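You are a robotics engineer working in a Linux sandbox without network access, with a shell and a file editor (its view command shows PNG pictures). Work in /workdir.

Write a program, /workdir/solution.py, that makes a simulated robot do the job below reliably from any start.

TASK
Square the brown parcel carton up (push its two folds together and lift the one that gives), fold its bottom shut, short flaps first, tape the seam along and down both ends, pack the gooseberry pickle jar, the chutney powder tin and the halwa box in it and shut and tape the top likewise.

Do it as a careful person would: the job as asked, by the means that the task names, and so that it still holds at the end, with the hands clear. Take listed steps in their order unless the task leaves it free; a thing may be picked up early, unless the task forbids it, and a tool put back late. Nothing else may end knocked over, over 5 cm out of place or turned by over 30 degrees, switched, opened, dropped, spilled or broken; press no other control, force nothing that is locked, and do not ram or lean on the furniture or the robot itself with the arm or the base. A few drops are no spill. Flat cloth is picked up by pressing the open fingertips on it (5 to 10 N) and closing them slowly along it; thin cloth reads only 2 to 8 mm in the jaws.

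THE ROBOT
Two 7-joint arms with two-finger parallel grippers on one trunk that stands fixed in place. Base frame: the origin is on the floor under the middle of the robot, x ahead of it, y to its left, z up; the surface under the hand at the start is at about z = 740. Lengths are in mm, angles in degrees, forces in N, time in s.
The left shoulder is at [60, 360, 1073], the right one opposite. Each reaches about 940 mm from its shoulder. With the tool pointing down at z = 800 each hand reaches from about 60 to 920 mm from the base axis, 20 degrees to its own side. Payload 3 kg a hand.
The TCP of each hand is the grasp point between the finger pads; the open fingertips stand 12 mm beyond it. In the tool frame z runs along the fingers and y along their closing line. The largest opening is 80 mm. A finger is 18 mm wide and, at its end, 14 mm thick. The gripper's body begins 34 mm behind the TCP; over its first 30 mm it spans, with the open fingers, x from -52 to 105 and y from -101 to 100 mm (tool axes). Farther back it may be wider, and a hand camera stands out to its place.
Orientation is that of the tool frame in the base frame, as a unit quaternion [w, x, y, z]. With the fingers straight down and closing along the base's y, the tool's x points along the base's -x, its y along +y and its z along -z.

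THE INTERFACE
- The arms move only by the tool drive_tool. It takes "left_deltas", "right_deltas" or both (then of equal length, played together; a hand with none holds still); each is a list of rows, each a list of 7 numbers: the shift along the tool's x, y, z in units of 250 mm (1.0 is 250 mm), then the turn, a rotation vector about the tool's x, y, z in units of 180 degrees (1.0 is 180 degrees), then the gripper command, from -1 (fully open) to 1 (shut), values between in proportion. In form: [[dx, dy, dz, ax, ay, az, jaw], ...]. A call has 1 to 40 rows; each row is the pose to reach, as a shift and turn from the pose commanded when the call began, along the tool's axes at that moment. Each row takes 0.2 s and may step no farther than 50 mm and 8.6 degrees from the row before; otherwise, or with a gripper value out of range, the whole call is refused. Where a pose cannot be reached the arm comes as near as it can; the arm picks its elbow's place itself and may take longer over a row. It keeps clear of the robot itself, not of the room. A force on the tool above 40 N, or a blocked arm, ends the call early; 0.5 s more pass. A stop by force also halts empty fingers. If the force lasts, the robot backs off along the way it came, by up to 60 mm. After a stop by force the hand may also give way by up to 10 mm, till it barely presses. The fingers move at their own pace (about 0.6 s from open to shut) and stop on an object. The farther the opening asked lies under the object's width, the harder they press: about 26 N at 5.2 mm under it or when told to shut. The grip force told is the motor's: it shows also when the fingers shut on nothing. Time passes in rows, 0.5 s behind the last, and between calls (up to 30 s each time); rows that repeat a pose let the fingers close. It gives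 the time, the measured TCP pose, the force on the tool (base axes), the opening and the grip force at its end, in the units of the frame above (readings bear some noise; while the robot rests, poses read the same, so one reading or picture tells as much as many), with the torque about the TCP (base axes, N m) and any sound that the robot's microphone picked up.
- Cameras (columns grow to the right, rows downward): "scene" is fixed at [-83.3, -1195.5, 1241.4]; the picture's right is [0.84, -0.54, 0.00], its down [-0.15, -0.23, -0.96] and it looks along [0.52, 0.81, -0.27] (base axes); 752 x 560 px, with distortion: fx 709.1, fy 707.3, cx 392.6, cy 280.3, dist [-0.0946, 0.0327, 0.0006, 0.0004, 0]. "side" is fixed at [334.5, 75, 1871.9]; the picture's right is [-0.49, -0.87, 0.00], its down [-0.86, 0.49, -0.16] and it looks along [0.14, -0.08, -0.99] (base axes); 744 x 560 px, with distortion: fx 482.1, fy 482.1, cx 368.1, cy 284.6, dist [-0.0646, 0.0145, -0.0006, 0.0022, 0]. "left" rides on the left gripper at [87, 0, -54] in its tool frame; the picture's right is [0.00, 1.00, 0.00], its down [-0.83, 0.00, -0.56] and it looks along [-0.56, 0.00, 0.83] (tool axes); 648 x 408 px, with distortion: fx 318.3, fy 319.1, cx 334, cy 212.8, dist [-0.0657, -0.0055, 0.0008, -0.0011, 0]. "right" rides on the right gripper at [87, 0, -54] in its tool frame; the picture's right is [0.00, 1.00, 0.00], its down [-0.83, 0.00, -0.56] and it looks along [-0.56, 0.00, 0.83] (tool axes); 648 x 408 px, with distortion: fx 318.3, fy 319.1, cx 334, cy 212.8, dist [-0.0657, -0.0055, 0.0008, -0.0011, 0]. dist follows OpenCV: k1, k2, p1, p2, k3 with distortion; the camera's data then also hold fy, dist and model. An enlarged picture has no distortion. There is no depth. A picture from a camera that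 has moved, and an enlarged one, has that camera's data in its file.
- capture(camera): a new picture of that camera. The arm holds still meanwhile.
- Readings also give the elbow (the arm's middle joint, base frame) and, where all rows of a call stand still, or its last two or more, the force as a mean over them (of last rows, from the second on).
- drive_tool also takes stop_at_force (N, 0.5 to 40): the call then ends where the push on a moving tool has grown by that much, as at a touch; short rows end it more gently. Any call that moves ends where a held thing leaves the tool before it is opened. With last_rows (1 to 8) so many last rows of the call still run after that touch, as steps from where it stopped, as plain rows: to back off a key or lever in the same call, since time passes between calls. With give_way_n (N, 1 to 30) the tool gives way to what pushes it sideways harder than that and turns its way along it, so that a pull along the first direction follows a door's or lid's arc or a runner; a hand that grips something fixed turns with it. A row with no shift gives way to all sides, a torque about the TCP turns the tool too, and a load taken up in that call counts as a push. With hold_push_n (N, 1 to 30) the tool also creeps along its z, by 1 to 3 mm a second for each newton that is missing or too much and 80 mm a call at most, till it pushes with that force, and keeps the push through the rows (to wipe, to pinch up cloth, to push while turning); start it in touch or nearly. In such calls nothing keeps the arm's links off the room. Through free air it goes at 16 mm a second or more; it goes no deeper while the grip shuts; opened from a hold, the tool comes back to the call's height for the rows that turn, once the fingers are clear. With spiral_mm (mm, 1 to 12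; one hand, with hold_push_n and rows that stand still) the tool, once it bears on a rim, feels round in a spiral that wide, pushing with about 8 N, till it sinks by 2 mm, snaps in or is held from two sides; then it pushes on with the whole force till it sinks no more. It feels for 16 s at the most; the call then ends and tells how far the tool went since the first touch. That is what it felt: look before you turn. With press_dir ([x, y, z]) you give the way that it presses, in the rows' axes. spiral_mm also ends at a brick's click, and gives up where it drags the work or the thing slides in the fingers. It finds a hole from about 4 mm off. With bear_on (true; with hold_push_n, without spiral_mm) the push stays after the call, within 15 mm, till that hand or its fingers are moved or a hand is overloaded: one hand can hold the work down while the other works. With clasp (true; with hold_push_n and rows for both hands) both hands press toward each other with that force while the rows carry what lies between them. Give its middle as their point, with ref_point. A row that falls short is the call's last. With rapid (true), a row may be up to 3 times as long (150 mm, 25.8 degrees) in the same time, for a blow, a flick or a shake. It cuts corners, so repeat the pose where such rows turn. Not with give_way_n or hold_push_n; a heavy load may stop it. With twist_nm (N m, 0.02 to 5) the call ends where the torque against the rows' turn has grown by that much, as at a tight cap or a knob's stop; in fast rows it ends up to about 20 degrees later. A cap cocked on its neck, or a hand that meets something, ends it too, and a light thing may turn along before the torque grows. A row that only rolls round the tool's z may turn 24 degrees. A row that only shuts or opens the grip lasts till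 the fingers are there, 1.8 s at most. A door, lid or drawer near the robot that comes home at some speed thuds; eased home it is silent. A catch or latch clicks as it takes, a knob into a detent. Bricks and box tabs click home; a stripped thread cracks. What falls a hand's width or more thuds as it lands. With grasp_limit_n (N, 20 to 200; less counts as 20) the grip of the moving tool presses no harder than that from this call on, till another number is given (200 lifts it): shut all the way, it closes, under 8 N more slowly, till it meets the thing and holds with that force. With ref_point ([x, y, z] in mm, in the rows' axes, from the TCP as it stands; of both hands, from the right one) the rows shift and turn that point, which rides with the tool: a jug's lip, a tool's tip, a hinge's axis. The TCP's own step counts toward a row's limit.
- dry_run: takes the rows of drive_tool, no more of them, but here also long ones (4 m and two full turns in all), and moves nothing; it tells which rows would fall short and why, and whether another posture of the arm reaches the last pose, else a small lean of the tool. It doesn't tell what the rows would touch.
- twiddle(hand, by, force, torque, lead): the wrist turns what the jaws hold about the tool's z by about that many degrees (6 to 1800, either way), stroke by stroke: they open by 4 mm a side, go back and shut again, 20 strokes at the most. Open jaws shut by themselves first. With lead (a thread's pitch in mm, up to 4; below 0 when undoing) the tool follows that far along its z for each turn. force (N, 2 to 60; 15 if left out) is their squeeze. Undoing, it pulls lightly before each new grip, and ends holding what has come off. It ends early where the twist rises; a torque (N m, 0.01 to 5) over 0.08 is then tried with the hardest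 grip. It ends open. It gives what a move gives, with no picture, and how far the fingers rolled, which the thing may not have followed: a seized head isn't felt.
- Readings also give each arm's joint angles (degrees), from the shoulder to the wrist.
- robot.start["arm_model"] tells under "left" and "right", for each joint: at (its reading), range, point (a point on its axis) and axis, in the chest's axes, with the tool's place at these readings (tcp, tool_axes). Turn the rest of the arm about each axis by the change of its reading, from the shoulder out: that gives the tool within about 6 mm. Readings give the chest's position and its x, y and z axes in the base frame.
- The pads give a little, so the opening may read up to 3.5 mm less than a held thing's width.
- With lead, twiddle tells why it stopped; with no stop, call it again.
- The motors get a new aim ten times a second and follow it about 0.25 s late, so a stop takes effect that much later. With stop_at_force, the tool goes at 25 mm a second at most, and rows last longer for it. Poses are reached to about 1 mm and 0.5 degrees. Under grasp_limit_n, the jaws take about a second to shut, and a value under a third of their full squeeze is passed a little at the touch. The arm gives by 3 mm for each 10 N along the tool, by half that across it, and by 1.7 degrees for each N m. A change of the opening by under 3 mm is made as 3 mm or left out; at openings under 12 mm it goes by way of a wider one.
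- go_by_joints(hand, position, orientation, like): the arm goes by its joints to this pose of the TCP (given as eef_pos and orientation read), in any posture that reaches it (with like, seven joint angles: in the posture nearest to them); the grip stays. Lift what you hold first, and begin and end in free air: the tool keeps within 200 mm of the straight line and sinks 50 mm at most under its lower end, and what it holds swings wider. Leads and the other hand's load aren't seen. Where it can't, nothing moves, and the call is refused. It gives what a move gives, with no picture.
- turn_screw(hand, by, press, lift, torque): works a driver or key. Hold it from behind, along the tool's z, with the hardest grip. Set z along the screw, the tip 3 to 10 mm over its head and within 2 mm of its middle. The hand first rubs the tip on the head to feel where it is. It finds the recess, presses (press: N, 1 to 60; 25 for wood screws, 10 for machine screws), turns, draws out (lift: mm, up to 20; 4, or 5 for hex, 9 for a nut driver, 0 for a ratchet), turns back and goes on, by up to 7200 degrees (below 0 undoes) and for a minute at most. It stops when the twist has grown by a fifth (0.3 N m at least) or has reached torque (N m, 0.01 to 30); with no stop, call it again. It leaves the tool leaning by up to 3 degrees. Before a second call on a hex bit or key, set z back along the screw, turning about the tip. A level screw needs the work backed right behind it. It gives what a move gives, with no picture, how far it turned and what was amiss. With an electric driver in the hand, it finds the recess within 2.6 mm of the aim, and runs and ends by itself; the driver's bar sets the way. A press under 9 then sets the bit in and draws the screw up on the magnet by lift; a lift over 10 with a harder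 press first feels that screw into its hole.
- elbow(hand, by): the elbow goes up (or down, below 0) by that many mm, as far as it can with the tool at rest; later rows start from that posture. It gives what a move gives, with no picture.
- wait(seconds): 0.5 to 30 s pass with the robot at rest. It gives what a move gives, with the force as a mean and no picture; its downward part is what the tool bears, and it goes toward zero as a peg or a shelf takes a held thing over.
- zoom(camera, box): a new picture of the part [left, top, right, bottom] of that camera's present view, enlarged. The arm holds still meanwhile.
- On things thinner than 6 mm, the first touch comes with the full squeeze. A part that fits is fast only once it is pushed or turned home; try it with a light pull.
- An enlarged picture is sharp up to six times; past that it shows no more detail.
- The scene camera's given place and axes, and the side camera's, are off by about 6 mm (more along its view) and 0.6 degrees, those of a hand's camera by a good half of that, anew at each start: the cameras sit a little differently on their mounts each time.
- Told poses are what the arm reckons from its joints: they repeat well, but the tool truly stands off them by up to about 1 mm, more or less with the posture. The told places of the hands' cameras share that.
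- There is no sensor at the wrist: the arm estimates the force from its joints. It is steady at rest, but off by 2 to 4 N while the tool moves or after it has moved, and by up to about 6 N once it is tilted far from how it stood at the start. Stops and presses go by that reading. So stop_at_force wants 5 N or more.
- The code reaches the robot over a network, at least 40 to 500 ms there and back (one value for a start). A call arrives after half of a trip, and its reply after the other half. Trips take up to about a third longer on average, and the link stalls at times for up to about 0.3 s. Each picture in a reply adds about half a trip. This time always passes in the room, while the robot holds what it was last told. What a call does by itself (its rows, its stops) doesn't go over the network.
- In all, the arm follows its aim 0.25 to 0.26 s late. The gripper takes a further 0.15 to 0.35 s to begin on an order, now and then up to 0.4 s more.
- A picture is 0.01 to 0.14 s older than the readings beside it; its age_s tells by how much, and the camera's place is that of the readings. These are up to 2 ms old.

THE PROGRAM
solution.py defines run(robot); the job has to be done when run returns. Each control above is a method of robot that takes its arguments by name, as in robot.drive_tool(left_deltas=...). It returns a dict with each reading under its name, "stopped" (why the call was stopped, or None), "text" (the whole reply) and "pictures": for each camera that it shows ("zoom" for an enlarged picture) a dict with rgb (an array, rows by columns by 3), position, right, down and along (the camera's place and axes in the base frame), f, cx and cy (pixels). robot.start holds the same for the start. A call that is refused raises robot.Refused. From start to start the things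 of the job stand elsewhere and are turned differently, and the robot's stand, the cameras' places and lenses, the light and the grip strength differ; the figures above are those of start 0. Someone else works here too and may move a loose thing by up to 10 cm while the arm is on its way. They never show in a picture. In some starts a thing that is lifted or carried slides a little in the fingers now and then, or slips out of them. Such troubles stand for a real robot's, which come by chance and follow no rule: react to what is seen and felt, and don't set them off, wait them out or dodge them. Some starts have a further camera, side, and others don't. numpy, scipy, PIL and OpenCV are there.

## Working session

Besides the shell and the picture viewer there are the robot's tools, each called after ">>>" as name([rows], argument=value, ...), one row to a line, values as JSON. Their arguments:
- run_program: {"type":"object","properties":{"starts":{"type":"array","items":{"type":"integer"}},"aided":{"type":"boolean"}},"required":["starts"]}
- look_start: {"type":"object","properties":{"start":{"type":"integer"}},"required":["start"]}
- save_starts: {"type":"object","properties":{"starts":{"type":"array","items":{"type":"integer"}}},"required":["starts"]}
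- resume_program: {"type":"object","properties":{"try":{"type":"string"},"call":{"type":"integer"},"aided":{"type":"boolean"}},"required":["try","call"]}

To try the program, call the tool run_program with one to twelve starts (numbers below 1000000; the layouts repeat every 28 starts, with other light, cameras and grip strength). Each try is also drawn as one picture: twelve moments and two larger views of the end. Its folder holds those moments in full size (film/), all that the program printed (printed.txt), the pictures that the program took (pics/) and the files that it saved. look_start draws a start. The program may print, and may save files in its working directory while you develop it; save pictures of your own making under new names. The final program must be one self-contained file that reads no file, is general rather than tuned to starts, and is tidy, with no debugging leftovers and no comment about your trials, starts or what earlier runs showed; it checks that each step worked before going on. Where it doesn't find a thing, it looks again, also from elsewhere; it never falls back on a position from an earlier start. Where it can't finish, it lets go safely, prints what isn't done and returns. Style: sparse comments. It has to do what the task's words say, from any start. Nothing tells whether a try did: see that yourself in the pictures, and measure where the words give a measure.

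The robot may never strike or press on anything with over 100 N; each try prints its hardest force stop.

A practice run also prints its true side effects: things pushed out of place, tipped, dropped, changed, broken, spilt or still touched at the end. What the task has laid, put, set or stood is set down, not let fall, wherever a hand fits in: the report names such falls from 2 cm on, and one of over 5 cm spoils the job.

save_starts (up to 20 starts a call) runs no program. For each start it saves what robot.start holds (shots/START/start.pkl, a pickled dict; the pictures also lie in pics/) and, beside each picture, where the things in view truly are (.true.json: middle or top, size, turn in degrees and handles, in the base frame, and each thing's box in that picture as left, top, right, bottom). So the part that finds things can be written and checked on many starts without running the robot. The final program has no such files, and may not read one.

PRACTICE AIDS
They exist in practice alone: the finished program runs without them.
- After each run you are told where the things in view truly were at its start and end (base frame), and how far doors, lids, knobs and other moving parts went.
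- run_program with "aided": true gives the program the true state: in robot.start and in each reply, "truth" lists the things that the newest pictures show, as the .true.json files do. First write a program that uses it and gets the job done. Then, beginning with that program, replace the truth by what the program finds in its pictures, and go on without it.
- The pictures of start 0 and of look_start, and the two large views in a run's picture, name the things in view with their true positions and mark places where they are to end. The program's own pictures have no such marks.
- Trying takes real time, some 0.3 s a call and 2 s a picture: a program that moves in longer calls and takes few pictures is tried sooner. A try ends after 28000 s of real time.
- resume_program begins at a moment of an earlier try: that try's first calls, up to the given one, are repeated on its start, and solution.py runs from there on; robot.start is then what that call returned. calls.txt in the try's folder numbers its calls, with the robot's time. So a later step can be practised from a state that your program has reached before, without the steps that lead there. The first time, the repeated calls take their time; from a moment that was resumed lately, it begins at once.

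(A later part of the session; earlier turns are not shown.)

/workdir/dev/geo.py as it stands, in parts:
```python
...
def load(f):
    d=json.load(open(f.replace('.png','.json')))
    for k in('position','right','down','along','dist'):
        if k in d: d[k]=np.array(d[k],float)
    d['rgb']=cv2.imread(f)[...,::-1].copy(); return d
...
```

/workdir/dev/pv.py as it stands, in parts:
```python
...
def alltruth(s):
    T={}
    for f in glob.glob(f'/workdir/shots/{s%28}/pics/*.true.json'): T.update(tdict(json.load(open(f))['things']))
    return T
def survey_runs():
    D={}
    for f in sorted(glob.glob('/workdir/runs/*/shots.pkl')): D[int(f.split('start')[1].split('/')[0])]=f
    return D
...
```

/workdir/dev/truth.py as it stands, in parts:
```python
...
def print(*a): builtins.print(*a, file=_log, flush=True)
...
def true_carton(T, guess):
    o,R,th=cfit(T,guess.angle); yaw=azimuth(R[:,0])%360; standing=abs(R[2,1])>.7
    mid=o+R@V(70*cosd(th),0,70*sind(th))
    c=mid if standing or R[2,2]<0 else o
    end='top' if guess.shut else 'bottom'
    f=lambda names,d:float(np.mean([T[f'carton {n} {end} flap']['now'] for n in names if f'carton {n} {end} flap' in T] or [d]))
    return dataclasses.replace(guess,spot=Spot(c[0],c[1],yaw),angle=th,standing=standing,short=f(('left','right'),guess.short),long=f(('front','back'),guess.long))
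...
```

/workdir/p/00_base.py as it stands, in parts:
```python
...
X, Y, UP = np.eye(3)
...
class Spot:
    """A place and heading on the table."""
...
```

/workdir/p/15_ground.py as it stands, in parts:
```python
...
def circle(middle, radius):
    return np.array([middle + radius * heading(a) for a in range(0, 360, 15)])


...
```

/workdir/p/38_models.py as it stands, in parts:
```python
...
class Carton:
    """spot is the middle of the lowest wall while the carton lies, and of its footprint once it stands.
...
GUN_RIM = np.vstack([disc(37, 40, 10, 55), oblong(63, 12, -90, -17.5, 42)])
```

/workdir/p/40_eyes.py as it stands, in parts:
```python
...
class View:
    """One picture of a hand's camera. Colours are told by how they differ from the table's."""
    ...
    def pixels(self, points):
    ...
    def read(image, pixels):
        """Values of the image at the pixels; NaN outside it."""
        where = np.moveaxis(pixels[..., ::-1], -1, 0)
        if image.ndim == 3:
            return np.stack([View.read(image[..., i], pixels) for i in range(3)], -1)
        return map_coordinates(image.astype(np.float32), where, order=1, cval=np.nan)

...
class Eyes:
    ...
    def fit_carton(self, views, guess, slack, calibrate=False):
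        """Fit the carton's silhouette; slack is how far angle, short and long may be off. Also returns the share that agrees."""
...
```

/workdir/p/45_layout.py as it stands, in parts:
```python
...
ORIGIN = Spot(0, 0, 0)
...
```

```bash
cd /workdir; cat p/40_eyes.py p/45_layout.py
```

```text
# ---------------------------------------------------------------- vision

def chroma(rgb):
    red, green, blue = np.moveaxis(np.log(rgb + 4.0), -1, 0)
    return blue - red, green - (red + blue) / 2


class View:
    """One picture of a hand's camera. Colours are told by how they differ from the table's."""

    def __init__(self, hand, picture, mount):
        self.hand, self.rgb = hand, picture['rgb'].astype(np.float32)
        self.told = np.array(picture['position'], float), np.column_stack([picture[k] for k in ('right', 'down', 'along')])
        self.lens = np.array([[picture['f'], 0, picture['cx']], [0, picture.get('fy', picture['f']), picture['cy']], [0, 0, 1]])
        self.distortion = np.array(picture.get('dist', np.zeros(5)), float)
        self.remount(mount)
        smooth = cv2.GaussianBlur(self.rgb, (0, 0), 0.8)
        cool, green = chroma(smooth)
        light = smooth.mean(-1)
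        table = (cool > 0.1) & (cool < 0.6) & (green > 0.02) & (light > 50)
        if table.mean() > 0.02:
            cool, green = cool - np.median(cool[table]), green - np.median(green[table])
        else:
            cool, green = cool - 0.27, green - 0.06
        warm = (cool < -0.6) & (green > -0.1) & (light > 22)
        self.green = green
        self.masks = {'table': (cool > -0.16) & (cool < 0.3) & (green > -0.05) & (green < 0.1) & (light > 25),
                      'blue': (cool > 0.4) & (light > 25), 'card': warm & (green < 0.26),
                      'orange': warm & (cool < -1.1) & (green < 0.2), 'yellow': warm & (green > 0.22)}

    def remount(self, mount):
        """Correct the told place of the camera by a shift and a turn in its own axes."""
        self.origin = self.told[0] + self.told[1] @ mount[:3]
        self.axes = self.told[1] @ cv2.Rodrigues(np.radians(mount[3:]))[0]

    def pixels(self, points):
        local = (points - self.origin) @ self.axes
        depth = np.maximum(local[..., 2], 1e-3)
        x, y = np.clip(local[..., 0] / depth, -1.4, 1.4), np.clip(local[..., 1] / depth, -1.4, 1.4)
        (k1, k2, p1, p2), r = self.distortion[:4], x * x + y * y
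        gain = 1 + k1 * r + k2 * r * r
        x, y = x * gain + 2 * p1 * x * y + p2 * (r + 2 * x * x), y * gain + p1 * (r + 2 * y * y) + 2 * p2 * x * y
        return np.stack([x * self.lens[0, 0] + self.lens[0, 2], y * self.lens[1, 1] + self.lens[1, 2]], -1)

    def sights(self, pixels):
        """Directions of the pixels in the camera's axes."""
        if not len(pixels):
            return np.empty((0, 3))
        flat = cv2.undistortPoints(np.array(pixels, float)[:, None], self.lens, self.distortion)[:, 0]
        sights = np.column_stack([flat, np.ones(len(flat))])
        return sights / np.linalg.norm(sights, axis=1, keepdims=True)

    @staticmethod
    def read(image, pixels):
        """Values of the image at the pixels; NaN outside it."""
        where = np.moveaxis(pixels[..., ::-1], -1, 0)
        if image.ndim == 3:
            return np.stack([View.read(image[..., i], pixels) for i in range(3)], -1)
        return map_coordinates(image.astype(np.float32), where, order=1, cval=np.nan)

    def share(self, colour, points):
        return self.read(self.masks[colour], self.pixels(points))

    def card_edge(self):
        """Pixels, to a fraction, where card borders on the table."""
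        card, table = (self.masks[colour].astype(np.float32) for colour in ('card', 'table'))
        field = cv2.GaussianBlur(card - table, (0, 0), 1.5)
        inner = field > 0
        rows, columns = np.nonzero(inner & (cv2.erode(inner.astype(np.uint8), np.eye(3, dtype=np.uint8) | 1) == 0))
        pixels = np.column_stack([columns, rows]).astype(float)
        inward = np.column_stack([g[rows, columns] for g in np.gradient(field)[::-1]])
        inward /= np.linalg.norm(inward, axis=1, keepdims=True) + 1e-9
        keep = (self.read(card, pixels + 2 * inward) > 0.9) & (self.read(table, pixels - 4 * inward) > 0.9)
        pixels, inward, offsets = pixels[keep], inward[keep], np.arange(-4, 2.1, 0.5)
        profile = self.read(self.rgb[..., 0] - self.rgb[..., 2], pixels[:, None] + offsets[:, None] * inward[:, None])
        level = np.clip((profile - profile[:, :1]) / (profile[:, -1:] - profile[:, :1] + 1e-6), 0, 1)
        return pixels + (offsets[-1] + 0.25 - 0.5 * level.sum(1))[:, None] * inward


def miss_distance(origin, rays, panels):
    """By how much each ray passes the nearest panel; negative where it meets one."""
    middles, axes, halves = panels
    along = np.einsum('rk,pak->rpa', rays, axes)
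    start = np.einsum('pk,pak->pa', origin - middles, axes)
    a, b = np.roll(along, 1, 2), np.roll(along, 2, 2)
    apart = abs(np.roll(start, 1, 1) * b - np.roll(start, 2, 1) * a) - np.roll(halves, 1, 1) * abs(b) - np.roll(halves, 2, 1) * abs(a)
    return (apart / (np.hypot(a, b) + 1e-9)).max(2).min(1)


def set_out(points, places):
    """The points of a thing at each of the places (x, y, yaw)."""
    c, s = np.cos(np.radians(places[:, 2:])), np.sin(np.radians(places[:, 2:]))
    x, y, z = points[:, 0], points[:, 1], points[:, 2]
    return np.stack([places[:, :1] + c * x - s * y, places[:, 1:2] + s * x + c * y, np.broadcast_to(TABLE + z, (len(places), len(z)))], -1)


def places_about(spot, reach, step, yaws):
    offsets = np.arange(-(reach // step), reach // step + 1) * step
    return np.array([(spot.c[0] + x, spot.c[1] + y, yaw) for x in offsets for y in offsets for yaw in yaws], float)


def likeness(views, colour, inside, outside, places):
    """How well the colour covers the points inside, and spares those outside, with the thing at each place."""
    scores = np.full((len(views), len(places)), np.nan)
    for score, view in zip(scores, views):
        middle = view.share(colour, set_out(inside[::len(inside) // 4], places))
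        score[np.isfinite(middle).all(1)] = 0
        likely = np.nansum(middle, 1) > 1
        covered, spilt = (view.share(colour, set_out(points, places[likely])) for points in (inside, outside))
        score[likely] = np.where(np.isfinite(covered).mean(1) > 0.7, np.nan_to_num(covered, nan=0.5).mean(1)
                                 - np.nan_to_num(spilt).sum(1) / max(1, len(outside)), np.nan)
    return np.nansum(scores, 0) / np.maximum(np.isfinite(scores).sum(0), min(2, len(views)) * 0.65)


def match(views, colour, rim, z, places):
    """Scores of the places for a coloured top face with this rim."""
    inside, outside = (np.vstack([rim[:, :3] + rim[:, 3:] * d for d in ds]) + UP * z for ds in ((-4, -11), (9,)))
    return likeness(views, colour, inside, outside, places)


def trace(views, rim, spot, z, free_height=False):
    """Fit the rim to the colour edges beside it. Returns the place, the height and the share of edges that agree."""
    state = V(*spot.c[:2], spot.yaw, z)

    def posed(state):
        turn = rot(UP, state[2])
        return rim[:, :3] @ turn.T + V(state[0], state[1], TABLE + state[3]), rim[:, 3:] @ turn.T

    def misses(state):
        points, normals = posed(state)
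        out = []
        for view, chosen, rays in edges:
            hits = view.origin + rays * ((points[chosen, 2] - view.origin[2]) / rays[:, 2])[:, None]
            out.append(((hits - points[chosen]) * normals[chosen]).sum(1))
        return np.concatenate(out + [(state - first) * V(0.01, 0.01, 0.02, 0.05 if free_height else 50)])

    first = state
    for reach in (8, 5, 3):
        points, normals = posed(state)
        offsets, edges = np.arange(-reach, reach + 0.1, 0.25), []
        for view in views:
            pixels = view.pixels(points[:, None] + offsets[:, None] * normals[:, None])
            change = gaussian_filter1d(view.read(view.rgb, pixels), 3, axis=1, order=1, mode='nearest')
            strength = np.linalg.norm(change, axis=2) * (1 - 0.4 * (offsets / reach) ** 2)
            facing = ((view.origin - points) * normals).sum(1) / (view.origin[2] - points[:, 2])
            chosen = np.flatnonzero(np.isfinite(strength).all(1) & (facing < 0.1))
            edges.append((view, chosen, view.sights(pixels[chosen, strength[chosen].argmax(1)]) @ view.axes.T))
        state = least_squares(misses, state, loss='cauchy', f_scale=0.8).x
    left = abs(misses(state)[:-4])
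    return Spot(*state[:3]), state[3], float((left < 1.5).sum() / max(len(left), 0.4 * len(rim)))


class Eyes:
    def __init__(self, rig, ground):
        self.rig, self.ground = rig, ground
        self.mounts = {h: np.zeros(6) for h in HANDS}

    def take(self, hands=HANDS):
        self.rig.send('wait', seconds=0.5)
        return [View(h, self.rig.robot.capture(camera=h)['pictures'][h], self.mounts[h]) for h in hands]

    @staticmethod
    def seek_carton(views, guess, reach, turn):
        """The guess, moved to where card best covers it."""
        middles, axes, halves = dataclasses.replace(guess, spot=Spot(0, 0, 0)).panels()
        inside = np.vstack([middles + (axes[:, 0] * (halves[:, :1] - 4) * a + axes[:, 1] * (halves[:, 1:2] - 4) * b)
                            for a, b in ((0, 0), (-1, -1), (-1, 1), (1, -1), (1, 1), (0, -1), (0, 1))]) - TABLE * UP
        spot = guess.spot
        for step, turn_step in ((20, 8), (6, 2)):
            places = places_about(spot, reach, step, spot.yaw + np.arange(-(turn // turn_step), turn // turn_step + 1) * turn_step)
            away = np.linalg.norm(places - V(*guess.spot.c[:2], guess.spot.yaw), axis=1)
            spot, reach, turn = Spot(*places[np.argmax(likeness(views, 'card', inside, inside[:0], places) - 5e-5 * away)]), 18, 6
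        return dataclasses.replace(guess, spot=spot)

    def fit_carton(self, views, guess, slack, calibrate=False):
        """Fit the carton's silhouette; slack is how far angle, short and long may be off. Also returns the share that agrees."""
        data = []
        for view in views:
            rows, columns = np.nonzero(cv2.erode(view.masks['table'].astype(np.uint8), np.ones((5, 5), np.uint8))[::7, ::7])
            edge, bare = view.sights(view.card_edge()[::2]), view.sights(7 * np.column_stack([columns, rows]))
            data.append([sights[miss_distance(view.origin, sights @ view.axes.T, guess.panels()) < near]
                         for sights, near in ((edge, 45), (bare, 25))])
        first = np.r_[guess.spot.c[:2], guess.spot.yaw, guess.angle, guess.short, guess.long, np.zeros(12 * calibrate)]
        spread = np.r_[100, 100, 30, slack, np.tile([2.5, 2.5, 2.5, 0.25, 0.25, 0.25], 2 * calibrate)]

        def carton(state):
            return dataclasses.replace(guess, spot=Spot(*state[:3]), angle=state[3], short=state[4], long=state[5])

        def misses(state):
            panels, edges, bare = carton(state).panels(), [], []
            for view, sights in zip(views, data):
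                if calibrate:
                    view.remount(state[6:].reshape(2, 6)[HANDS.index(view.hand)])
                edges.append(miss_distance(view.origin, sights[0] @ view.axes.T, panels))
                bare.append(np.minimum(miss_distance(view.origin, sights[1] @ view.axes.T, panels), 0))
            return np.concatenate(edges), np.concatenate(bare)

        def costs(state, scale):
            miss = np.concatenate(misses(state))
            return np.r_[scale * np.sign(miss) * np.sqrt(np.log1p((miss / scale) ** 2)), 4 * (state - first) / spread]

        state = first
        for scale in (6, 1.5):
            state = least_squares(costs, state, args=(scale,), x_scale=np.minimum(spread, 2), diff_step=None, max_nfev=15).x
        edges, bare = misses(state)
        if calibrate:
            self.mounts = dict(zip(HANDS, state[6:].reshape(2, 6)))
        good, bad = (abs(edges) < 3).sum(), 3 * (bare < -4).sum() + ((abs(edges) > 3) & (edges < 12)).sum()
        return carton(state), float(good / max(good + bad, 60))

    def carton(self, views, guess, slack=(15, 20, 20)):
        """The carton as seen, or None."""
        found, agreeing = self.fit_carton(views, guess, slack)
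        if agreeing < 0.85:
            found, agreeing = max((found, agreeing), self.fit_carton(views, self.seek_carton(views, guess, 140, 48), slack),
                                  key=lambda fit: fit[1])
        self.agreeing = agreeing  #dev
        return found if agreeing > 0.6 else None

    @staticmethod
    def gun(views, about, reach, yaws):
        places = places_about(about, reach, 8, yaws)
        scores = match(views, 'blue', GUN_RIM, 0, places)
        spot, _, agreeing = trace(views, GUN_RIM, Spot(*places[scores.argmax()]), 0)
        return spot if scores.max() > 0.45 and agreeing > 0.4 else None

    @staticmethod
    def item(views, name, about, reach, others=()):
        """The item near the spot about, or None; others are the spots of items that are not meant."""
        kind = KINDS[name]
        places = places_about(about, reach, 5, kind.yaws)
        for other in others:
            places = places[np.linalg.norm(places[:, :2] - other.c[:2], axis=1) > 35]
        scores = match(views, kind.colour, kind.rim, kind.height + 6, places)
        best = np.argmax(scores - 0.15 / reach * np.linalg.norm(places[:, :2] - about.c[:2], axis=1))
        spot, top, agreeing = trace(views, kind.rim, Spot(*places[best]), kind.height + 6, len(views) > 1)
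        top = kind.height + 8 * (top > kind.height + 3.5)
        spot, _, agreeing = trace(views, kind.rim, spot, top)
        return Item(spot, top) if scores[best] > 0.4 and agreeing > 0.5 else None


# ---------------------------------------------------------------- choice of places

ORIGIN = Spot(0, 0, 0)
ITEMS = ('halwa box', 'gooseberry pickle jar', 'chutney powder tin')


def swept(way, gun=False):
    """Spheres around the hands at all waypoints."""
    solids = {'left': HAND, 'right': np.vstack([HAND, GUN]) if gun else HAND}
    return np.vstack([placed(solids[h], k[h]) for k in way for h in HANDS if k[h]])


def moved_to(solid, spot):
    return placed(solid, (spot.c - TABLE * UP, rot(UP, spot.yaw)))


def short_of(value, wanted):
    return max(0.0, wanted - value) ** 2 / wanted


def route_between(a, b, lag=1.0, count=7):
    """Places from a to b; with a lag over 1 the turning comes late."""
    return [Spot(*(a.c + (b.c - a.c) * t)[:2], a.yaw + wrap(b.yaw - a.yaw) * t ** lag) for t in np.linspace(0, 1, count)]


def choose_work(ground):
    """Where the standing carton is folded, taped and packed."""
    foot = dotted(rectangle(ORIGIN, (-104, 104), (-74, 74)))
    stand = dotted(rectangle(ORIGIN, (-130, 130), (-80, 80)))
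    early = np.vstack([swept(spreading_way(ORIGIN)), swept(turning_way(ORIGIN, ORIGIN.moved(40))),
                       swept(sum(taping_way(ORIGIN, 174).values(), []), gun=True)])
    late = np.vstack([swept(sum(creasing_way(ORIGIN, 99, 0), [])), swept(folding_way(ORIGIN, 99, True)),
                      swept(sum(taping_way(ORIGIN, 106).values(), []), gun=True)])

    def reachable_yaw(x):
        return np.interp(x, [480, 525, 575, 620], [262, 250, 236, 224])

    def cost(spot):
        x, y = spot.c[:2]
        room = min(ground.clearance(moved_to(stand, spot)), ground.clearance(moved_to(early, spot), ['gun']),
                   ground.clearance(moved_to(late, spot), ['gun', *ITEMS]))
        return (short_of(room, 25) + 3 * short_of(ground.support(moved_to(foot, spot)), 15) + 0.1 * abs(x - 475)
                + 0.05 * abs(y - np.interp(x, [480, 575], [-120, -175])) + 0.2 * (reachable_yaw(x) - spot.yaw))

    return min((Spot(x, y, reachable_yaw(x) - less) for x in range(450, 621, 10) for y in range(-220, -79, 10)
                for less in (0, 8, 16, 24)), key=cost)


def choose_squaring(ground, flat, work):
    """The route along which the flat carton is slid to where there is room to square it and stand it up."""
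    outline = dotted(rectangle(ORIGIN, (-102, 242), (-121, 121)), 3)
    base = dotted(rectangle(ORIGIN, (-100, 240), (-51, 51)))
    hands = swept(opening_way(ORIGIN) + bending_way(ORIGIN.moved(60), 40))
    lying = dotted(rectangle(ORIGIN, (-100, 130), (-121, 121)), 3)
    at_present = min(ground.clearance(moved_to(outline, flat)), 12)

    def at_rest(spot):
        x, y = spot.c[:2]
        carried = min(ground.clearance(moved_to(lying, s)) for s in route_between(spot.moved(135), work, count=4)[:3])
        shift = np.linalg.norm(spot.c - flat.c) + 2 * abs(wrap(spot.yaw - flat.yaw))
        awkward = (max(0, 470 - x) + max(0, x - 620) + max(0, y - 10) + max(0, np.interp(x, [500, 600], [-170, -110]) - y)
                   + 2 * max(0, abs(wrap(spot.yaw - 270)) - 8))
        return (short_of(min(ground.clearance(moved_to(hands, spot)), carried), 25) + 0.25 * awkward
                + 3 * short_of(ground.support(moved_to(base, spot)), 12) + 0.02 * shift + 3 * (shift > 0))

    def on_the_way(route):
        return 3 * max(0, at_present - min(ground.clearance(moved_to(outline, s)) for s in route))

    spots = [flat] + [Spot(x, y, yaw) for x in range(440, 681, 15) for y in range(-200, 41, 10) for yaw in range(254, 295, 8)]
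    rated = sorted(((at_rest(spot), spot) for spot in spots), key=lambda r: r[0])[:150]
    routes = [(cost, route_between(flat, spot, lag, 13)) for cost, spot in rated for lag in (1, 2.5, 0.4)]
    return min(routes, key=lambda r: r[0] + on_the_way(r[1]))[1]


def choose_turning(ground, work):
    """Where the carton is turned over."""
    def cost(spot):
        room = ground.clearance(swept(turning_way(work, spot)), ['gun'])
        return short_of(room, 25) + 0.04 * np.linalg.norm(spot.c - work.c) + 0.3 * abs(spot.yaw - 265)

    return min((Spot(*work.at(s)[:2], yaw) for s in range(-40, 91, 10) for yaw in (257, 265, 273)), key=cost)


def choose_parking(ground, home, busy):
    """A place for the gun, as near its own as can be, that is clear of the solid busy."""
    def cost(spot):
        trial = Ground()
        trial.mark('gun', 58, gun_outlines(spot))
        outline = dotted(rectangle(spot, (-100, 154), (-63, 63)))
        return (short_of(trial.clearance(busy), 25) + 3 * short_of(min(ground.support(outline), ground.clearance(outline, ['gun'])), 15)
                + 0.03 * np.linalg.norm(spot.c - home.c))

    return min((Spot(*home.c[:2] + V(dx, dy), home.yaw) for dx in range(-60, 61, 30) for dy in range(0, -241, -20)), key=cost)
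```

```bash
cd /workdir; cat p/50_job.py dev/truth.py dev/m_survey.py dev/build.py; cat last.sh
```

```text
# ---------------------------------------------------------------- the job

# Where each item goes in the carton (s, n), the heading of the hand's camera from e, and the hand's lean.
PLACES = {'halwa box': (0, 0, -119, 0), 'gooseberry pickle jar': (63, -10, 180, 20), 'chutney powder tin': (-63, 10, 0, 20)}


class Job:
    def __init__(self, robot):
        self.ground = Ground()
        self.rig = Rig(robot, self.ground)
        self.eyes = Eyes(self.rig, self.ground)
        self.carton = self.gun = self.gun_home = self.work = self.turning = None
        self.items = {}

    def steps(self):
        return [('find the things', self.find_things), ('make room for the carton', self.make_room),
                ('push the carton open', self.push_open), ('square the carton', self.square),
                ('stand the carton on its top', self.stand_up), ('fold the short bottom flaps', self.fold_short),
                ('fold the long bottom flaps', self.fold_long), ('tape the bottom', self.tape),
                ('turn the carton over', self.turn_over), ('stand the carton on its bottom', self.stand_up),
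                ('spread the top flaps', self.spread), *((f'pack the {name}', functools.partial(self.pack, name)) for name in ITEMS),
                ('fold the short top flaps', self.fold_short), ('fold the long top flaps', self.fold_long),
                ('tape the top', self.tape)]

    def look(self, **expected):
        """Find the carton from above, where it is expected to be."""
        guess = dataclasses.replace(self.carton, **expected)
        self.rig.enter([perch_key(guess.middle())], guess.middle())
        self.carton = self.eyes.carton(guess, HANDS)

    def do(self, way):
        self.rig.enter(way, self.carton.middle())
        self.rig.follow(way[1:])

    def find_things(self):
        self.carton, self.gun, self.items = self.eyes.survey()
        self.gun_home = self.gun
        self.work = choose_work(self.ground)
        self.look()

    def make_room(self):
        route = choose_squaring(self.ground, self.carton.spot, self.work)
        if np.linalg.norm(route[-1].c - route[0].c) > 0 or route[-1].yaw != route[0].yaw:
            self.do(dragging_way(route))
            self.look(spot=route[-1])

    def push_open(self):
        self.do(opening_way(self.carton.spot))
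        self.look(spot=self.carton.spot.moved(60), angle=40)

    def square(self):
        self.do(bending_way(self.carton.spot, self.carton.angle))
        self.look(spot=self.carton.spot.moved(75), angle=62)

    def stand_up(self):
        approach, carry, retreat = standing_way(self.carton.spot, self.carton.angle, self.work, self.carton.foot)
        self.do(approach + carry + retreat)
        self.look(spot=self.work, standing=True, angle=max(72, self.carton.angle))

    def fold_short(self):
        box, hinge = self.carton.spot, self.carton.hinge
        depth = -7 if hinge > 120 else -3
        approach, press, retreat = creasing_way(box, hinge, depth)
        self.rig.enter(approach + press + retreat, box)
        self.rig.follow(approach[1:])
        for _ in range(8):
            if self.rig.follow(press, stop_at_force=18):
                break
            self.rig.follow(retreat[:1] + approach[-1:])
        self.rig.follow(retreat)
        self.look(angle=90, short=55)

    def fold_long(self):
        self.do(folding_way(self.carton.spot, self.carton.hinge, self.carton.long < -25))
        self.look(long=46, short=55)

    def take_gun(self, further):
        gun = self.gun
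        above = key(right=jaws(gun_pose(gun, 330), 60))
        take = [above, key(right=gun_pose(gun, 40, 15)), key(right=gun_pose(gun, 0, 15), step=12), key(right=jaws(gun_pose(gun, 0, 15), 0))]
        lift = [key(right=gun_pose(gun, 50), step=10), key(right=gun_pose(gun, 330), step=25)]
        self.rig.enter(take + lift + [key(right=k['right']) for k in further if k['right']], self.carton.spot)
        self.rig.follow(take + lift)
        self.rig.load['right'] = GUN

    def put_gun(self, spot):
        lower = [key(right=gun_pose(spot, 330, 17)), key(right=gun_pose(spot, 60, 17), step=25), key(right=gun_pose(spot, 1, 17), step=6)]
        self.rig.enter(lower, self.carton.spot)
        self.rig.follow(lower)
        self.rig.follow([key(right=jaws(gun_pose(spot, 1, 17), 56)), key(right=gun_pose(spot, 250, 17))])
        self.rig.load['right'], self.gun = None, spot
        self.ground.mark('gun', 58, gun_outlines(spot))

    def tape(self):
        box, bottom = self.carton.spot, self.carton.hinge > 120
        stages = taping_way(box, self.carton.hinge + 6)
        whole = sum(stages.values(), [])
        self.take_gun(whole)
        self.rig.enter(whole, box)
        for name, way in stages.items():
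            self.rig.heard = ''
            self.rig.follow(way)
            print(name, self.rig.heard)  #dev
        parking = self.gun_home
        if bottom:
            self.turning = choose_turning(self.ground, box)
            parking = choose_parking(self.ground, self.gun_home, swept(turning_way(box, self.turning)))
        self.put_gun(parking)
        self.look(long=90, short=90)

    def turn_over(self):
        self.do(turning_way(self.carton.spot, self.turning))
        self.look(spot=self.turning.moved(0, 35), standing=False, shut=True, short=0, long=0)

    def spread(self):
        self.do(spreading_way(self.carton.spot))
        self.look(long=-58)

    def pack(self, name):
        item, box = self.items[name], self.carton.spot
        s, n, facing, lean = PLACES[name]
        goal = Spot(*box.at(s, n)[:2], box.yaw + facing)
        depth, release = (3, 83) if lean else (5, 67)
        yaws = range(0, 360, 20) if lean else (item.spot.yaw, item.spot.yaw + 180)

        def ways(yaw):
            at = Spot(*item.spot.c[:2], yaw)
            z = item.top - depth
            take = [key(jaws(item_pose(at, z + 170, lean), item.width + 20)), key(item_pose(at, z + 30, lean)),
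                    key(item_pose(at, z, lean), step=10), key(jaws(item_pose(at, z, lean), 0))]
            carry = [key(item_pose(at, z + 20, lean), step=10), key(item_pose(at, 265, lean), step=30),
                     key(item_pose(goal, 265, lean), step=35, turn=6), key(item_pose(goal, release + 45, lean), step=25),
                     key(item_pose(goal, release, lean), step=6)]
            leave = [key(jaws(item_pose(goal, release, lean), item.width + 9)), key(item_pose(goal, release + 50, lean), step=15),
                     key(item_pose(goal, 265, lean))]
            return take, carry, leave

        def worth(yaw):
            take, carry, _ = ways(yaw)
            postures = self.rig.arms['left'].follow(self.rig.joints('left'), [k['left'] for k in take[:3] + carry[1:]])
            return min(self.ground.clearance(swept(take), [name]), 8) * 3 + min(postures[1], 15) - 0.03 * abs(wrap(yaw - goal.yaw))

        take, carry, leave = ways(max(yaws, key=worth))
        self.rig.enter(take + carry + leave, box)
        self.rig.follow(take[1:], grasp_limit_n=20)
        self.rig.follow(carry)
        self.rig.follow(leave, grasp_limit_n=200)
        del self.ground.things[name]
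        self.look()


def run(robot):
    job = Job(robot)
    for name, step in job.steps():
        step()


# ---- dev: truth-backed eyes
import pickle, builtins, os, sys, time, traceback
np.set_printoptions(precision=1, suppress=True, linewidth=200)
_log = open('log.txt', 'w')
def print(*a): builtins.print(*a, file=_log, flush=True)
def tdict(t): return {x['name'].replace('brown parcel ', ''): x for x in t}
def cfit(T, th=None):
    w=[x['now'] if 'back' not in n else 180-x['now'] for n,x in T.items() if 'wall' in n]
    th=w[0] if w else (th or 90); d=140*V(cosd(th),0,sind(th)); n=V(-sind(th),0,cosd(th)); A,B=V(-100,0,0),V(100,0,0)
    M={'left wall':A+d,'right wall':B,'back wall':B+d}; P,Q=[],[]
    for e,g in(('bottom',-1),('top',1)):
        M.update({f'front {e} flap':V(0,51*g,-1.3),f'back {e} flap':d+V(0,51*g,1.9),f'left {e} flap':A+d/2+1.7*n+V(0,47*g,0),f'right {e} flap':B+d/2-1.7*n+V(0,47*g,0)})
    for k,v in M.items():
        if 'carton '+k in T:
            x=T['carton '+k]; P.append(v); Q.append(x['pivot'])
            if 'wall' in k: P.append(v+V(0,-100,0)); Q.append(V(*x['pivot'])+100*V(*x['axis']))
    if 'carton' in T: P.append(V(0,0,-1.3)); Q.append(T['carton']['centre'])
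    P,Q=np.array(P,float),np.array(Q,float)
    R=Rotation.align_vectors(Q-Q.mean(0),P-P.mean(0))[0].as_matrix()
    return Q.mean(0)-R@P.mean(0),R,th
def flaps(T): return ' '.join(f"{''.join(w[0] for w in n.split()[1:3])}={x['now']:.0f}" for n,x in sorted(T.items()) if 'now' in x and 'wall' not in n)
def true_carton(T, guess):
    o,R,th=cfit(T,guess.angle); yaw=azimuth(R[:,0])%360; standing=abs(R[2,1])>.7
    mid=o+R@V(70*cosd(th),0,70*sind(th))
    c=mid if standing or R[2,2]<0 else o
    end='top' if guess.shut else 'bottom'
    f=lambda names,d:float(np.mean([T[f'carton {n} {end} flap']['now'] for n in names if f'carton {n} {end} flap' in T] or [d]))
    return dataclasses.replace(guess,spot=Spot(c[0],c[1],yaw),angle=th,standing=standing,short=f(('left','right'),guess.short),long=f(('front','back'),guess.long))
def sp(s): return f'({s.c[0]:.1f},{s.c[1]:.1f},{s.yaw:.1f})'
def cs(c): return f'{sp(c.spot)} th{c.angle:.0f} {"up" if c.standing else "ly"} s{c.short:.0f} l{c.long:.0f}'
def true_ground(ground,T,edge):
    P=ground.points(); ground.table=ground.distance((P[...,0]>edge)&(P[...,1]>-770)&(P[...,1]<520))
    g=T['blue tape gun']; gun=Spot(*g['centre'][:2],g['yaw']); ground.mark('gun',58,gun_outlines(gun))
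    b=T['food board']; ground.mark('board',8,[rectangle(Spot(*b['centre'][:2],b['yaw']),(-55,55),(-135,135))])
    far=P[...,0]>edge+np.where(P[...,1]<-200,385,420)
    ground.things['far']=130,ground.distance(far); ground.things['high']=270,ground.distance(far&(P[...,1]<-200))+80
    items={}
    for n in ITEMS:
        x=T[n]; s=Spot(*x['centre'][:2],x['yaw']); items[n]=Item(s,x['foot_top_z'][1]-740,x['size'][1])
        ground.mark(n,items[n].top,[rectangle(s,(-40,40),(-20,20)) if 'box' in n else circle(s.c,27.5)])
    return gun,items

def run(robot):
    ground=Ground(); rig=Rig(robot,ground); shots=[]; T={}
    def snap(tag,hands=HANDS):
        for h in hands:
            r=robot.capture(camera=h); pic=r['pictures'][h]; t=tdict(r['truth']); T.update(t)
            shots.append(dict(tag=tag,hand=h,pic=pic,truth=t,pose=rig.pose(h),q={k:rig.joints(k) for k in HANDS}))
    try:
        rig.follow([key((V(330,210,1160),DOWN),(V(330,-410,1160),DOWN))]); snap('survey')
        c=T['carton inside']; o=V(*c['top'])+rot(UP,c['yaw'])@V(0,45,0); mid=Spot(o[0],o[1],c['yaw']).moved(70)
        rig.follow([pair(lambda side:(mid.c+V(-150,-side*150,330),frame(-UP,heading(180+side*45))))]); snap('near')
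        rig.follow([perch_key(mid)]); snap('perch')
        g=T['blue tape gun']; gun=Spot(*g['centre'][:2],g['yaw']); b=V(*T['food board']['centre'])
        rig.follow([key((V(b[0]-100,b[1],1020),DOWN),(gun.at(-95,-10,290),frame(-UP,-gun.e)))]); snap('close')
    except Exception as e: print(traceback.format_exc())
    pickle.dump(shots,open('shots.pkl','wb'))
import sys,glob,re
# build.py final | build.py main.py [skip-prefixes...]
files=sorted(glob.glob('/workdir/p/*.py'))
if sys.argv[1]=='final':
    src=''.join(open(f).read() for f in files); src=''.join(l for l in src.splitlines(True) if '#dev' not in l)
else:
    src=''.join(open(f).read() for f in files if not any('/'+k in f for k in sys.argv[2:]))+open('/workdir/dev/truth.py').read()+open(sys.argv[1]).read()
compile(src,'solution.py','exec'); open('/workdir/solution.py','w').write(src); print(len(src.splitlines()),'lines')
#!/bin/bash
d=$(ls -d /workdir/runs/* | sort | tail -1); echo $d
cat $d/log.txt 2>/dev/null | cut -c1-${1:-230}
```

```bash
cd /workdir; cat dev/pv.py dev/v1.py dev/fake.py mont.py; ls runs | tail -8; ls shots | head -40; nproc; free -g
```

```text
import glob,pickle,json,sys
exec(''.join(open(f).read() for f in sorted(glob.glob('/workdir/p/*.py')))); exec(open('/workdir/dev/truth.py').read().replace("_log = open('log.txt', 'w')","_log=sys.stdout"))
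from multiprocessing import Pool
def alltruth(s):
    T={}
    for f in glob.glob(f'/workdir/shots/{s%28}/pics/*.true.json'): T.update(tdict(json.load(open(f))['things']))
    return T
def survey_runs():
    D={}
    for f in sorted(glob.glob('/workdir/runs/*/shots.pkl')): D[int(f.split('start')[1].split('/')[0])]=f
    return D
def err(a,b): d=a.c-b.c; return f'({d@b.e:4.1f},{d@b.n:4.1f},{wrap(a.yaw-b.yaw):4.1f})'
def draw(view,carton=None,rims=(),k=1):
    im=cv2.resize(view.rgb.astype(np.uint8)[...,::-1],None,fx=k,fy=k,interpolation=cv2.INTER_CUBIC).copy()
    P=lambda p:np.rint(((view.pixels(p)+.5)*k-.5)*16).astype(np.int32)
    if carton:
        for m,a,h in zip(*carton.panels()): cv2.polylines(im,[P(np.array([m+a[0]*h[0]*i+a[1]*h[1]*j for i,j in((-1,-1),(1,-1),(1,1),(-1,1))]))],True,(0,255,0),1,cv2.LINE_AA,4)
        for p in view.card_edge(): im[min(im.shape[0]-1,int((p[1]+.5)*k)),min(im.shape[1]-1,int((p[0]+.5)*k))]=(255,0,255)
    for rim,s,z in rims:
        for p in P(rim[:,:3]@rot(UP,s.yaw).T+s.c+UP*z): cv2.circle(im,tuple(p.tolist()),12,(0,255,0),-1,cv2.LINE_AA,4)
    return im
exec(open('/workdir/dev/pv.py').read())
def one(a):
    n,f=a; sh=pickle.load(open(f,'rb')); T=alltruth(n)
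    for x in sh: T.update(x['truth'])
    tc=true_carton(T,Carton(ORIGIN)); E=Eyes(None,None); t=time.time()
    W={tag:[View(x['hand'],x['pic'],np.zeros(6)) for x in sh if x['tag']==tag] for tag in('survey','near','perch')}
    g=E.seek_carton(W['survey'],Carton(Spot(550,-120,280)),260,80); o=f'{n:2d} seek{err(g.spot,tc.spot)}'
    for tag in W: c,q=E.fit_carton(W[tag],g,(.3,.1,.1)); o+=f' {tag}{err(c.spot,tc.spot)}{q:.2f}'
    al=sum(W.values(),[]); c,q=E.fit_carton(al,c,(.3,.1,.1),True); o+=f' cal{err(c.spot,tc.spot)}{q:.2f}'
    for v in W['perch']: c1,q=E.fit_carton([v],c,(.3,.1,.1)); o+=f' {err(c1.spot,tc.spot)}'
    o+=f' t{time.time()-t:.0f}\n     {E.mounts["left"]} {E.mounts["right"]}'
    gun=E.gun(al,Spot(580,-480,0),200,range(-40,61,8)); x=T.get('blue tape gun'); o+=' gun '+('None' if not gun else err(gun,Spot(*x['centre'][:2],x['yaw'])) if x else sp(gun))
    oth=[]
    for name in KINDS:
        it=E.item(al,name,Spot(600,160,0),280,oth); oth+=[it.spot] if it else []
        x=min((T[k] for k in KINDS),key=lambda x:np.linalg.norm(V(*x['centre'][:2])-it.spot.c[:2])) if it else None
        o+=' None' if not it else f" {x['name'][:4]}{err(it.spot,Spot(*x['centre'][:2],x['yaw'] if 'halw' in name else 0))}{it.top:.0f}"
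    if n==6: cv2.imwrite('/workdir/view/a.png',np.hstack([draw(v,c,[(GUN_RIM,gun,0)] if gun else [],2)[:700,250:1000] for v in(W['survey'][1],W['perch'][0])]))
    return o+f' t{time.time()-t:.0f}'
if __name__=='__main__':
    with Pool(2) as p:
        for o in p.imap(one,sorted(survey_runs().items())): print(o)
import glob,pickle,json,sys
src=''.join(open(f).read() for f in sorted(glob.glob('/workdir/p/*.py')) if '40_' not in f)
exec(src); exec(open('/workdir/dev/truth.py').read().replace("_log = open('log.txt', 'w')","_log=sys.stdout"))
from multiprocessing import Pool
EDGE=json.load(open('/workdir/dev/edges.json')); GUNS=json.load(open('/workdir/dev/guns.json'))
def alltruth(s):
    T={}
    for f in glob.glob(f'/workdir/shots/{s}/pics/*.true.json'): T.update(tdict(json.load(open(f))['things']))
    return T
class Fake:
    class Refused(Exception): pass
    def __init__(s,n):
        s.start=pickle.load(open(f'/workdir/shots/{n}/start.pkl','rb')); s.arms={h:Arm(s.start,h) for h in HANDS}
        s.q={h:V(*s.start[h+'_joint angles']) for h in HANDS}; s.cmd={h:s.arms[h].forward(s.q[h])[:2] for h in HANDS}; s.t=0; s.reset()
    def reset(s): s.m={h:99 for h in HANDS}; s.g=999; s.c=999; s.j=''; s.jg=999; s.tab=999; s.t0=s.t
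    def reply(s):
        r={'stopped':None,'text':'','t':s.t}
        for h in HANDS:
            p,R=s.cmd[h]; x,y,z,w=Rotation.from_matrix(R).as_quat()
            r.update({h+'_eef_pos':p,h+'_orientation':[w,x,y,z],h+'_joint angles':s.q[h],h+'_grip_width':20,h+'_ft_force':[0,0,0]})
        return r
    def check(s,jump=False):
        B={h:s.job.rig.solid(h,s.q[h]) for h in HANDS}; g=gap(B['left'],B['right'])
        if jump: s.jg=min(s.jg,g)
        else: s.g=min(s.g,g)
        for h in HANDS: s.c=min(s.c,s.job.ground.clearance(B[h][6:],s.ignore))
    def drive_tool(s,**k):
        base=dict(s.cmd); rows={h:k[h+'_deltas'] for h in HANDS if h+'_deltas' in k}
        for i in range(len(next(iter(rows.values())))):
            for h in rows:
                r=np.array(rows[h][i]); p,R=base[h]; s.cmd[h]=(p+R@r[:3]*250,R@cv2.Rodrigues(r[3:6]*math.pi)[0])
                s.q[h],m=s.arms[h].solve(s.q[h],s.cmd[h],relax=1); s.m[h]=min(s.m[h],m)
            s.t+=.2
            if i%2==0: s.check()
        s.t+=.7; return s.reply()
    def go_by_joints(s,hand,position,orientation,like):
        q0=s.q[hand]; w,x,y,z=orientation; s.j+=hand[0]
        for t in np.linspace(0,1,12): s.q[hand]=q0+(V(*like)-q0)*t; s.check(True)
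        s.cmd[hand]=(V(*position),Rotation.from_quat([x,y,z,w]).as_matrix()); s.t+=4; return s.reply()
class Eyes:
    def __init__(s,rig,ground): s.rig,s.ground=rig,ground
    def survey(s):
        n=s.n; T=alltruth(n); c=T['carton inside']; o=V(*c['top'])+rot(UP,c['yaw'])@V(0,45,0)
        if 'blue tape gun' not in T:
            g=GUNS.get(str(n),[o[0]+30,o[1]-370,10]); T['blue tape gun']={'centre':g[:2],'yaw':g[2]}
        gun,items=true_ground(s.ground,T,EDGE[n]); return Carton(Spot(o[0],o[1],c['yaw']%360)),gun,items
    def carton(s,guess,hands): return guess
def one(n):
    out=[]; r=Fake(n); job=Job(r); r.job=job; job.eyes.n=n; r.ignore=[]
    global print
    print=lambda *a:None
    for i,(name,step) in enumerate(job.steps()):
        if i>LAST: break
        r.reset(); r.ignore=['gun'] if 'tape' in name else [name[9:]]; t=time.time(); c0=job.carton
        try: step()
        except Failed as e: out.append(f'  {name} FAILED {e}'); break
        if i==1: out.append(f'{n}: flat{sp(c0.spot)} -> {sp(job.carton.spot)} work{sp(job.work)}')
        bad=min(r.m.values())<5 or r.g<35 or r.c<10 or r.jg<30
        if bad or VERB: out.append(f'  {name:32s} L{r.m["left"]:4.0f} R{r.m["right"]:4.0f} gap{r.g:4.0f} room{r.c:4.0f} jumps {r.j:5s} {r.jg:4.0f} t{r.t-r.t0:4.0f} cpu{time.time()-t:4.0f}')
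    return '\n'.join(out)
if __name__=='__main__':
    VERB='-v' in sys.argv; LAST=([int(a[2:]) for a in sys.argv if a.startswith('-l')] or [99])[0]
    N=[int(a) for a in sys.argv[1:] if a.isdigit()] or range(28)
    with Pool(2) as p:
        for o in p.imap(one,N): builtins.print(o,flush=True)
import sys,cv2,numpy as np
# usage: mont.py out cols width files...
out,cols,w=sys.argv[1],int(sys.argv[2]),int(sys.argv[3])
ims=[]
for f in sys.argv[4:]:
    i=cv2.imread(f); i=cv2.resize(i,(w,int(i.shape[0]*w/i.shape[1])),interpolation=cv2.INTER_AREA)
    t='/'.join(f.split('/')[-1:]); cv2.putText(i,t,(3,14),0,.45,(0,0,0),3); cv2.putText(i,t,(3,14),0,.45,(255,255,255),1)
    ims.append(i)
rows=[]
for k in range(0,len(ims),cols):
    r=ims[k:k+cols]; H=max(i.shape[0] for i in r)
    r=[np.pad(i,((0,H-i.shape[0]),(0,0),(0,0))) for i in r]
    while len(r)<cols: r.append(np.zeros_like(r[0]))
    rows.append(np.hstack(r))
cv2.imwrite('view/'+out+'.png',np.vstack(rows))
054_start21
055_start21
056_start21
057_start21
059_start11
059_start17
059_start6
059_start9
0
1
10
11
12
13
14
15
16
17
18
19
2
20
21
22
23
24
25
26
27
3
4
49
5
6
7
8
9
2
               total        used        free      shared  buff/cache   available
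Mem:               3           0           3           0           0           3
Swap:              0           0           0
```

View /workdir/start0/pics/000_scene.png

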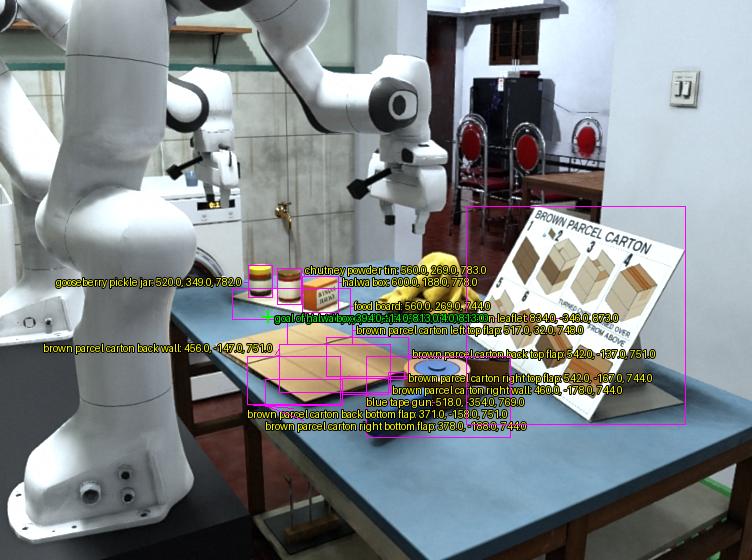

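```bash
cd /workdir; ls runs/059_start6/pics | head -20; python3 mont.py a 4 420 $(for s in 6 9 11 17; do ls runs/059_start$s/pics/*.png | grep -v 000_ | head -4; done)
```

```text
000_left.json
000_left.png
000_right.json
000_right.png
000_scene.json
000_scene.png
000_side.json
000_side.png
002_left.json
002_left.png
003_right.json
003_right.png
006_left.json
006_left.png
007_right.json
007_right.png
009_left.json
009_left.png
010_right.json
010_right.png
```

View /workdir/view/a.png

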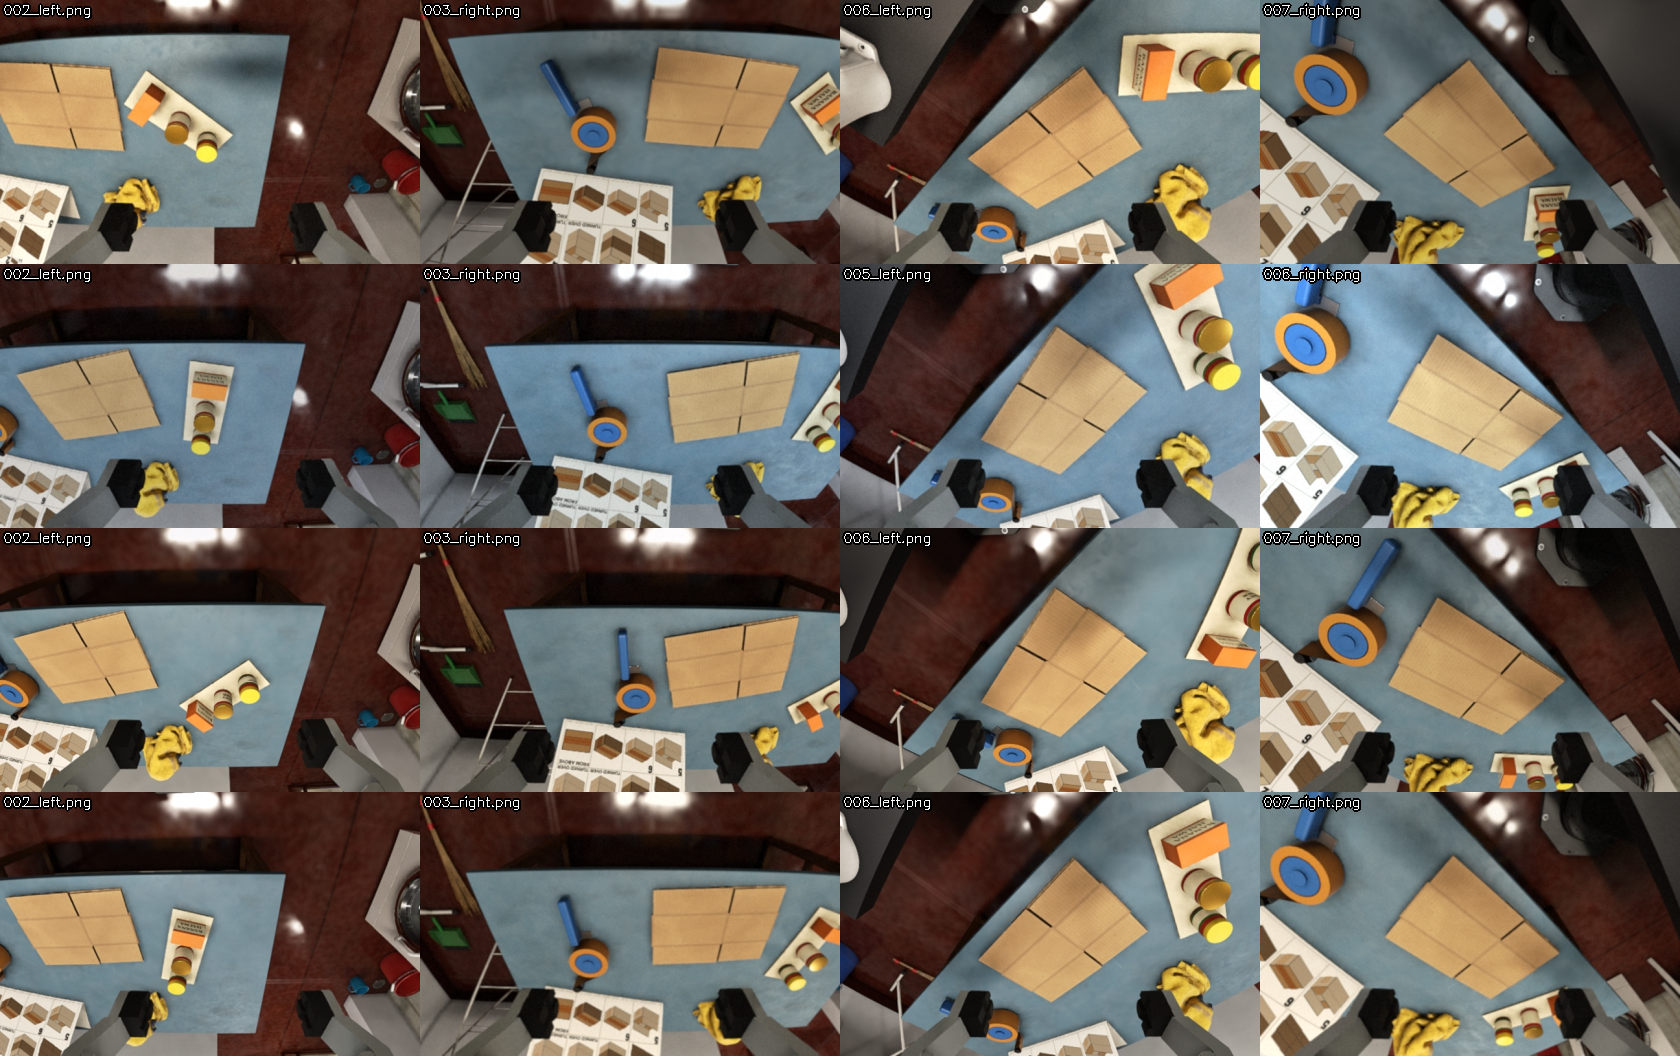

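```bash
cd /workdir; export OMP_NUM_THREADS=1; cat > dev/v2.py <<'EOF'
exec(open('/workdir/dev/pv.py').read())
rows=[]
for n,f in sorted(survey_runs().items()):
    sh=pickle.load(open(f,'rb')); T=alltruth(n)
    for x in sh: T.update(x['truth'])
    if 'blue tape gun' not in T: continue
    x=T['blue tape gun']; print(n,x); g=Spot(*x['centre'][:2],x['yaw'])
    E=Eyes(None,None); al=[View(x['hand'],x['pic'],np.zeros(6)) for x in sh if x['tag']!='close']
    c,q=E.fit_carton(al,true_carton(T,Carton(ORIGIN)),(.3,.1,.1),True)
    row=[]
    for v,z in ((al[1],42),(al[1],55),(al[5],42),(al[5],55)):
        S,N=np.meshgrid(np.arange(-170,170,.8),np.arange(80,-80,-.8))
        P=g.c+S[...,None]*g.e+N[...,None]*g.n+UP*z
        im=np.nan_to_num(v.read(v.rgb,v.pixels(P))).astype(np.uint8)[...,::-1].copy()
        for p in GUN_RIM:
            if p[2]==z: cv2.circle(im,(int((p[0]+170)/.8),int((80-p[1])/.8)),1,(0,255,0),-1)
        row.append(im)
    rows.append(np.hstack(row))
cv2.imwrite('view/a.png',np.vstack(rows))
EOF
python3 dev/v2.py
```

```text
6 {'name': 'blue tape gun', 'centre': [494.0, -535.0, 769.0], 'size': [307.0, 125.0, 58.0], 'yaw': 19.0, 'tilt': 0, 'foot_top_z': [740.0, 798.0], 'handles': [[411.0, -581.0, 769.0]]}
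11 {'name': 'blue tape gun', 'centre': [599.0, -422.0, 769.0], 'size': [307.0, 125.0, 58.0], 'yaw': 1.0, 'tilt': 0, 'foot_top_z': [740.0, 798.0], 'handles': [[506.0, -441.0, 769.0]]}
```

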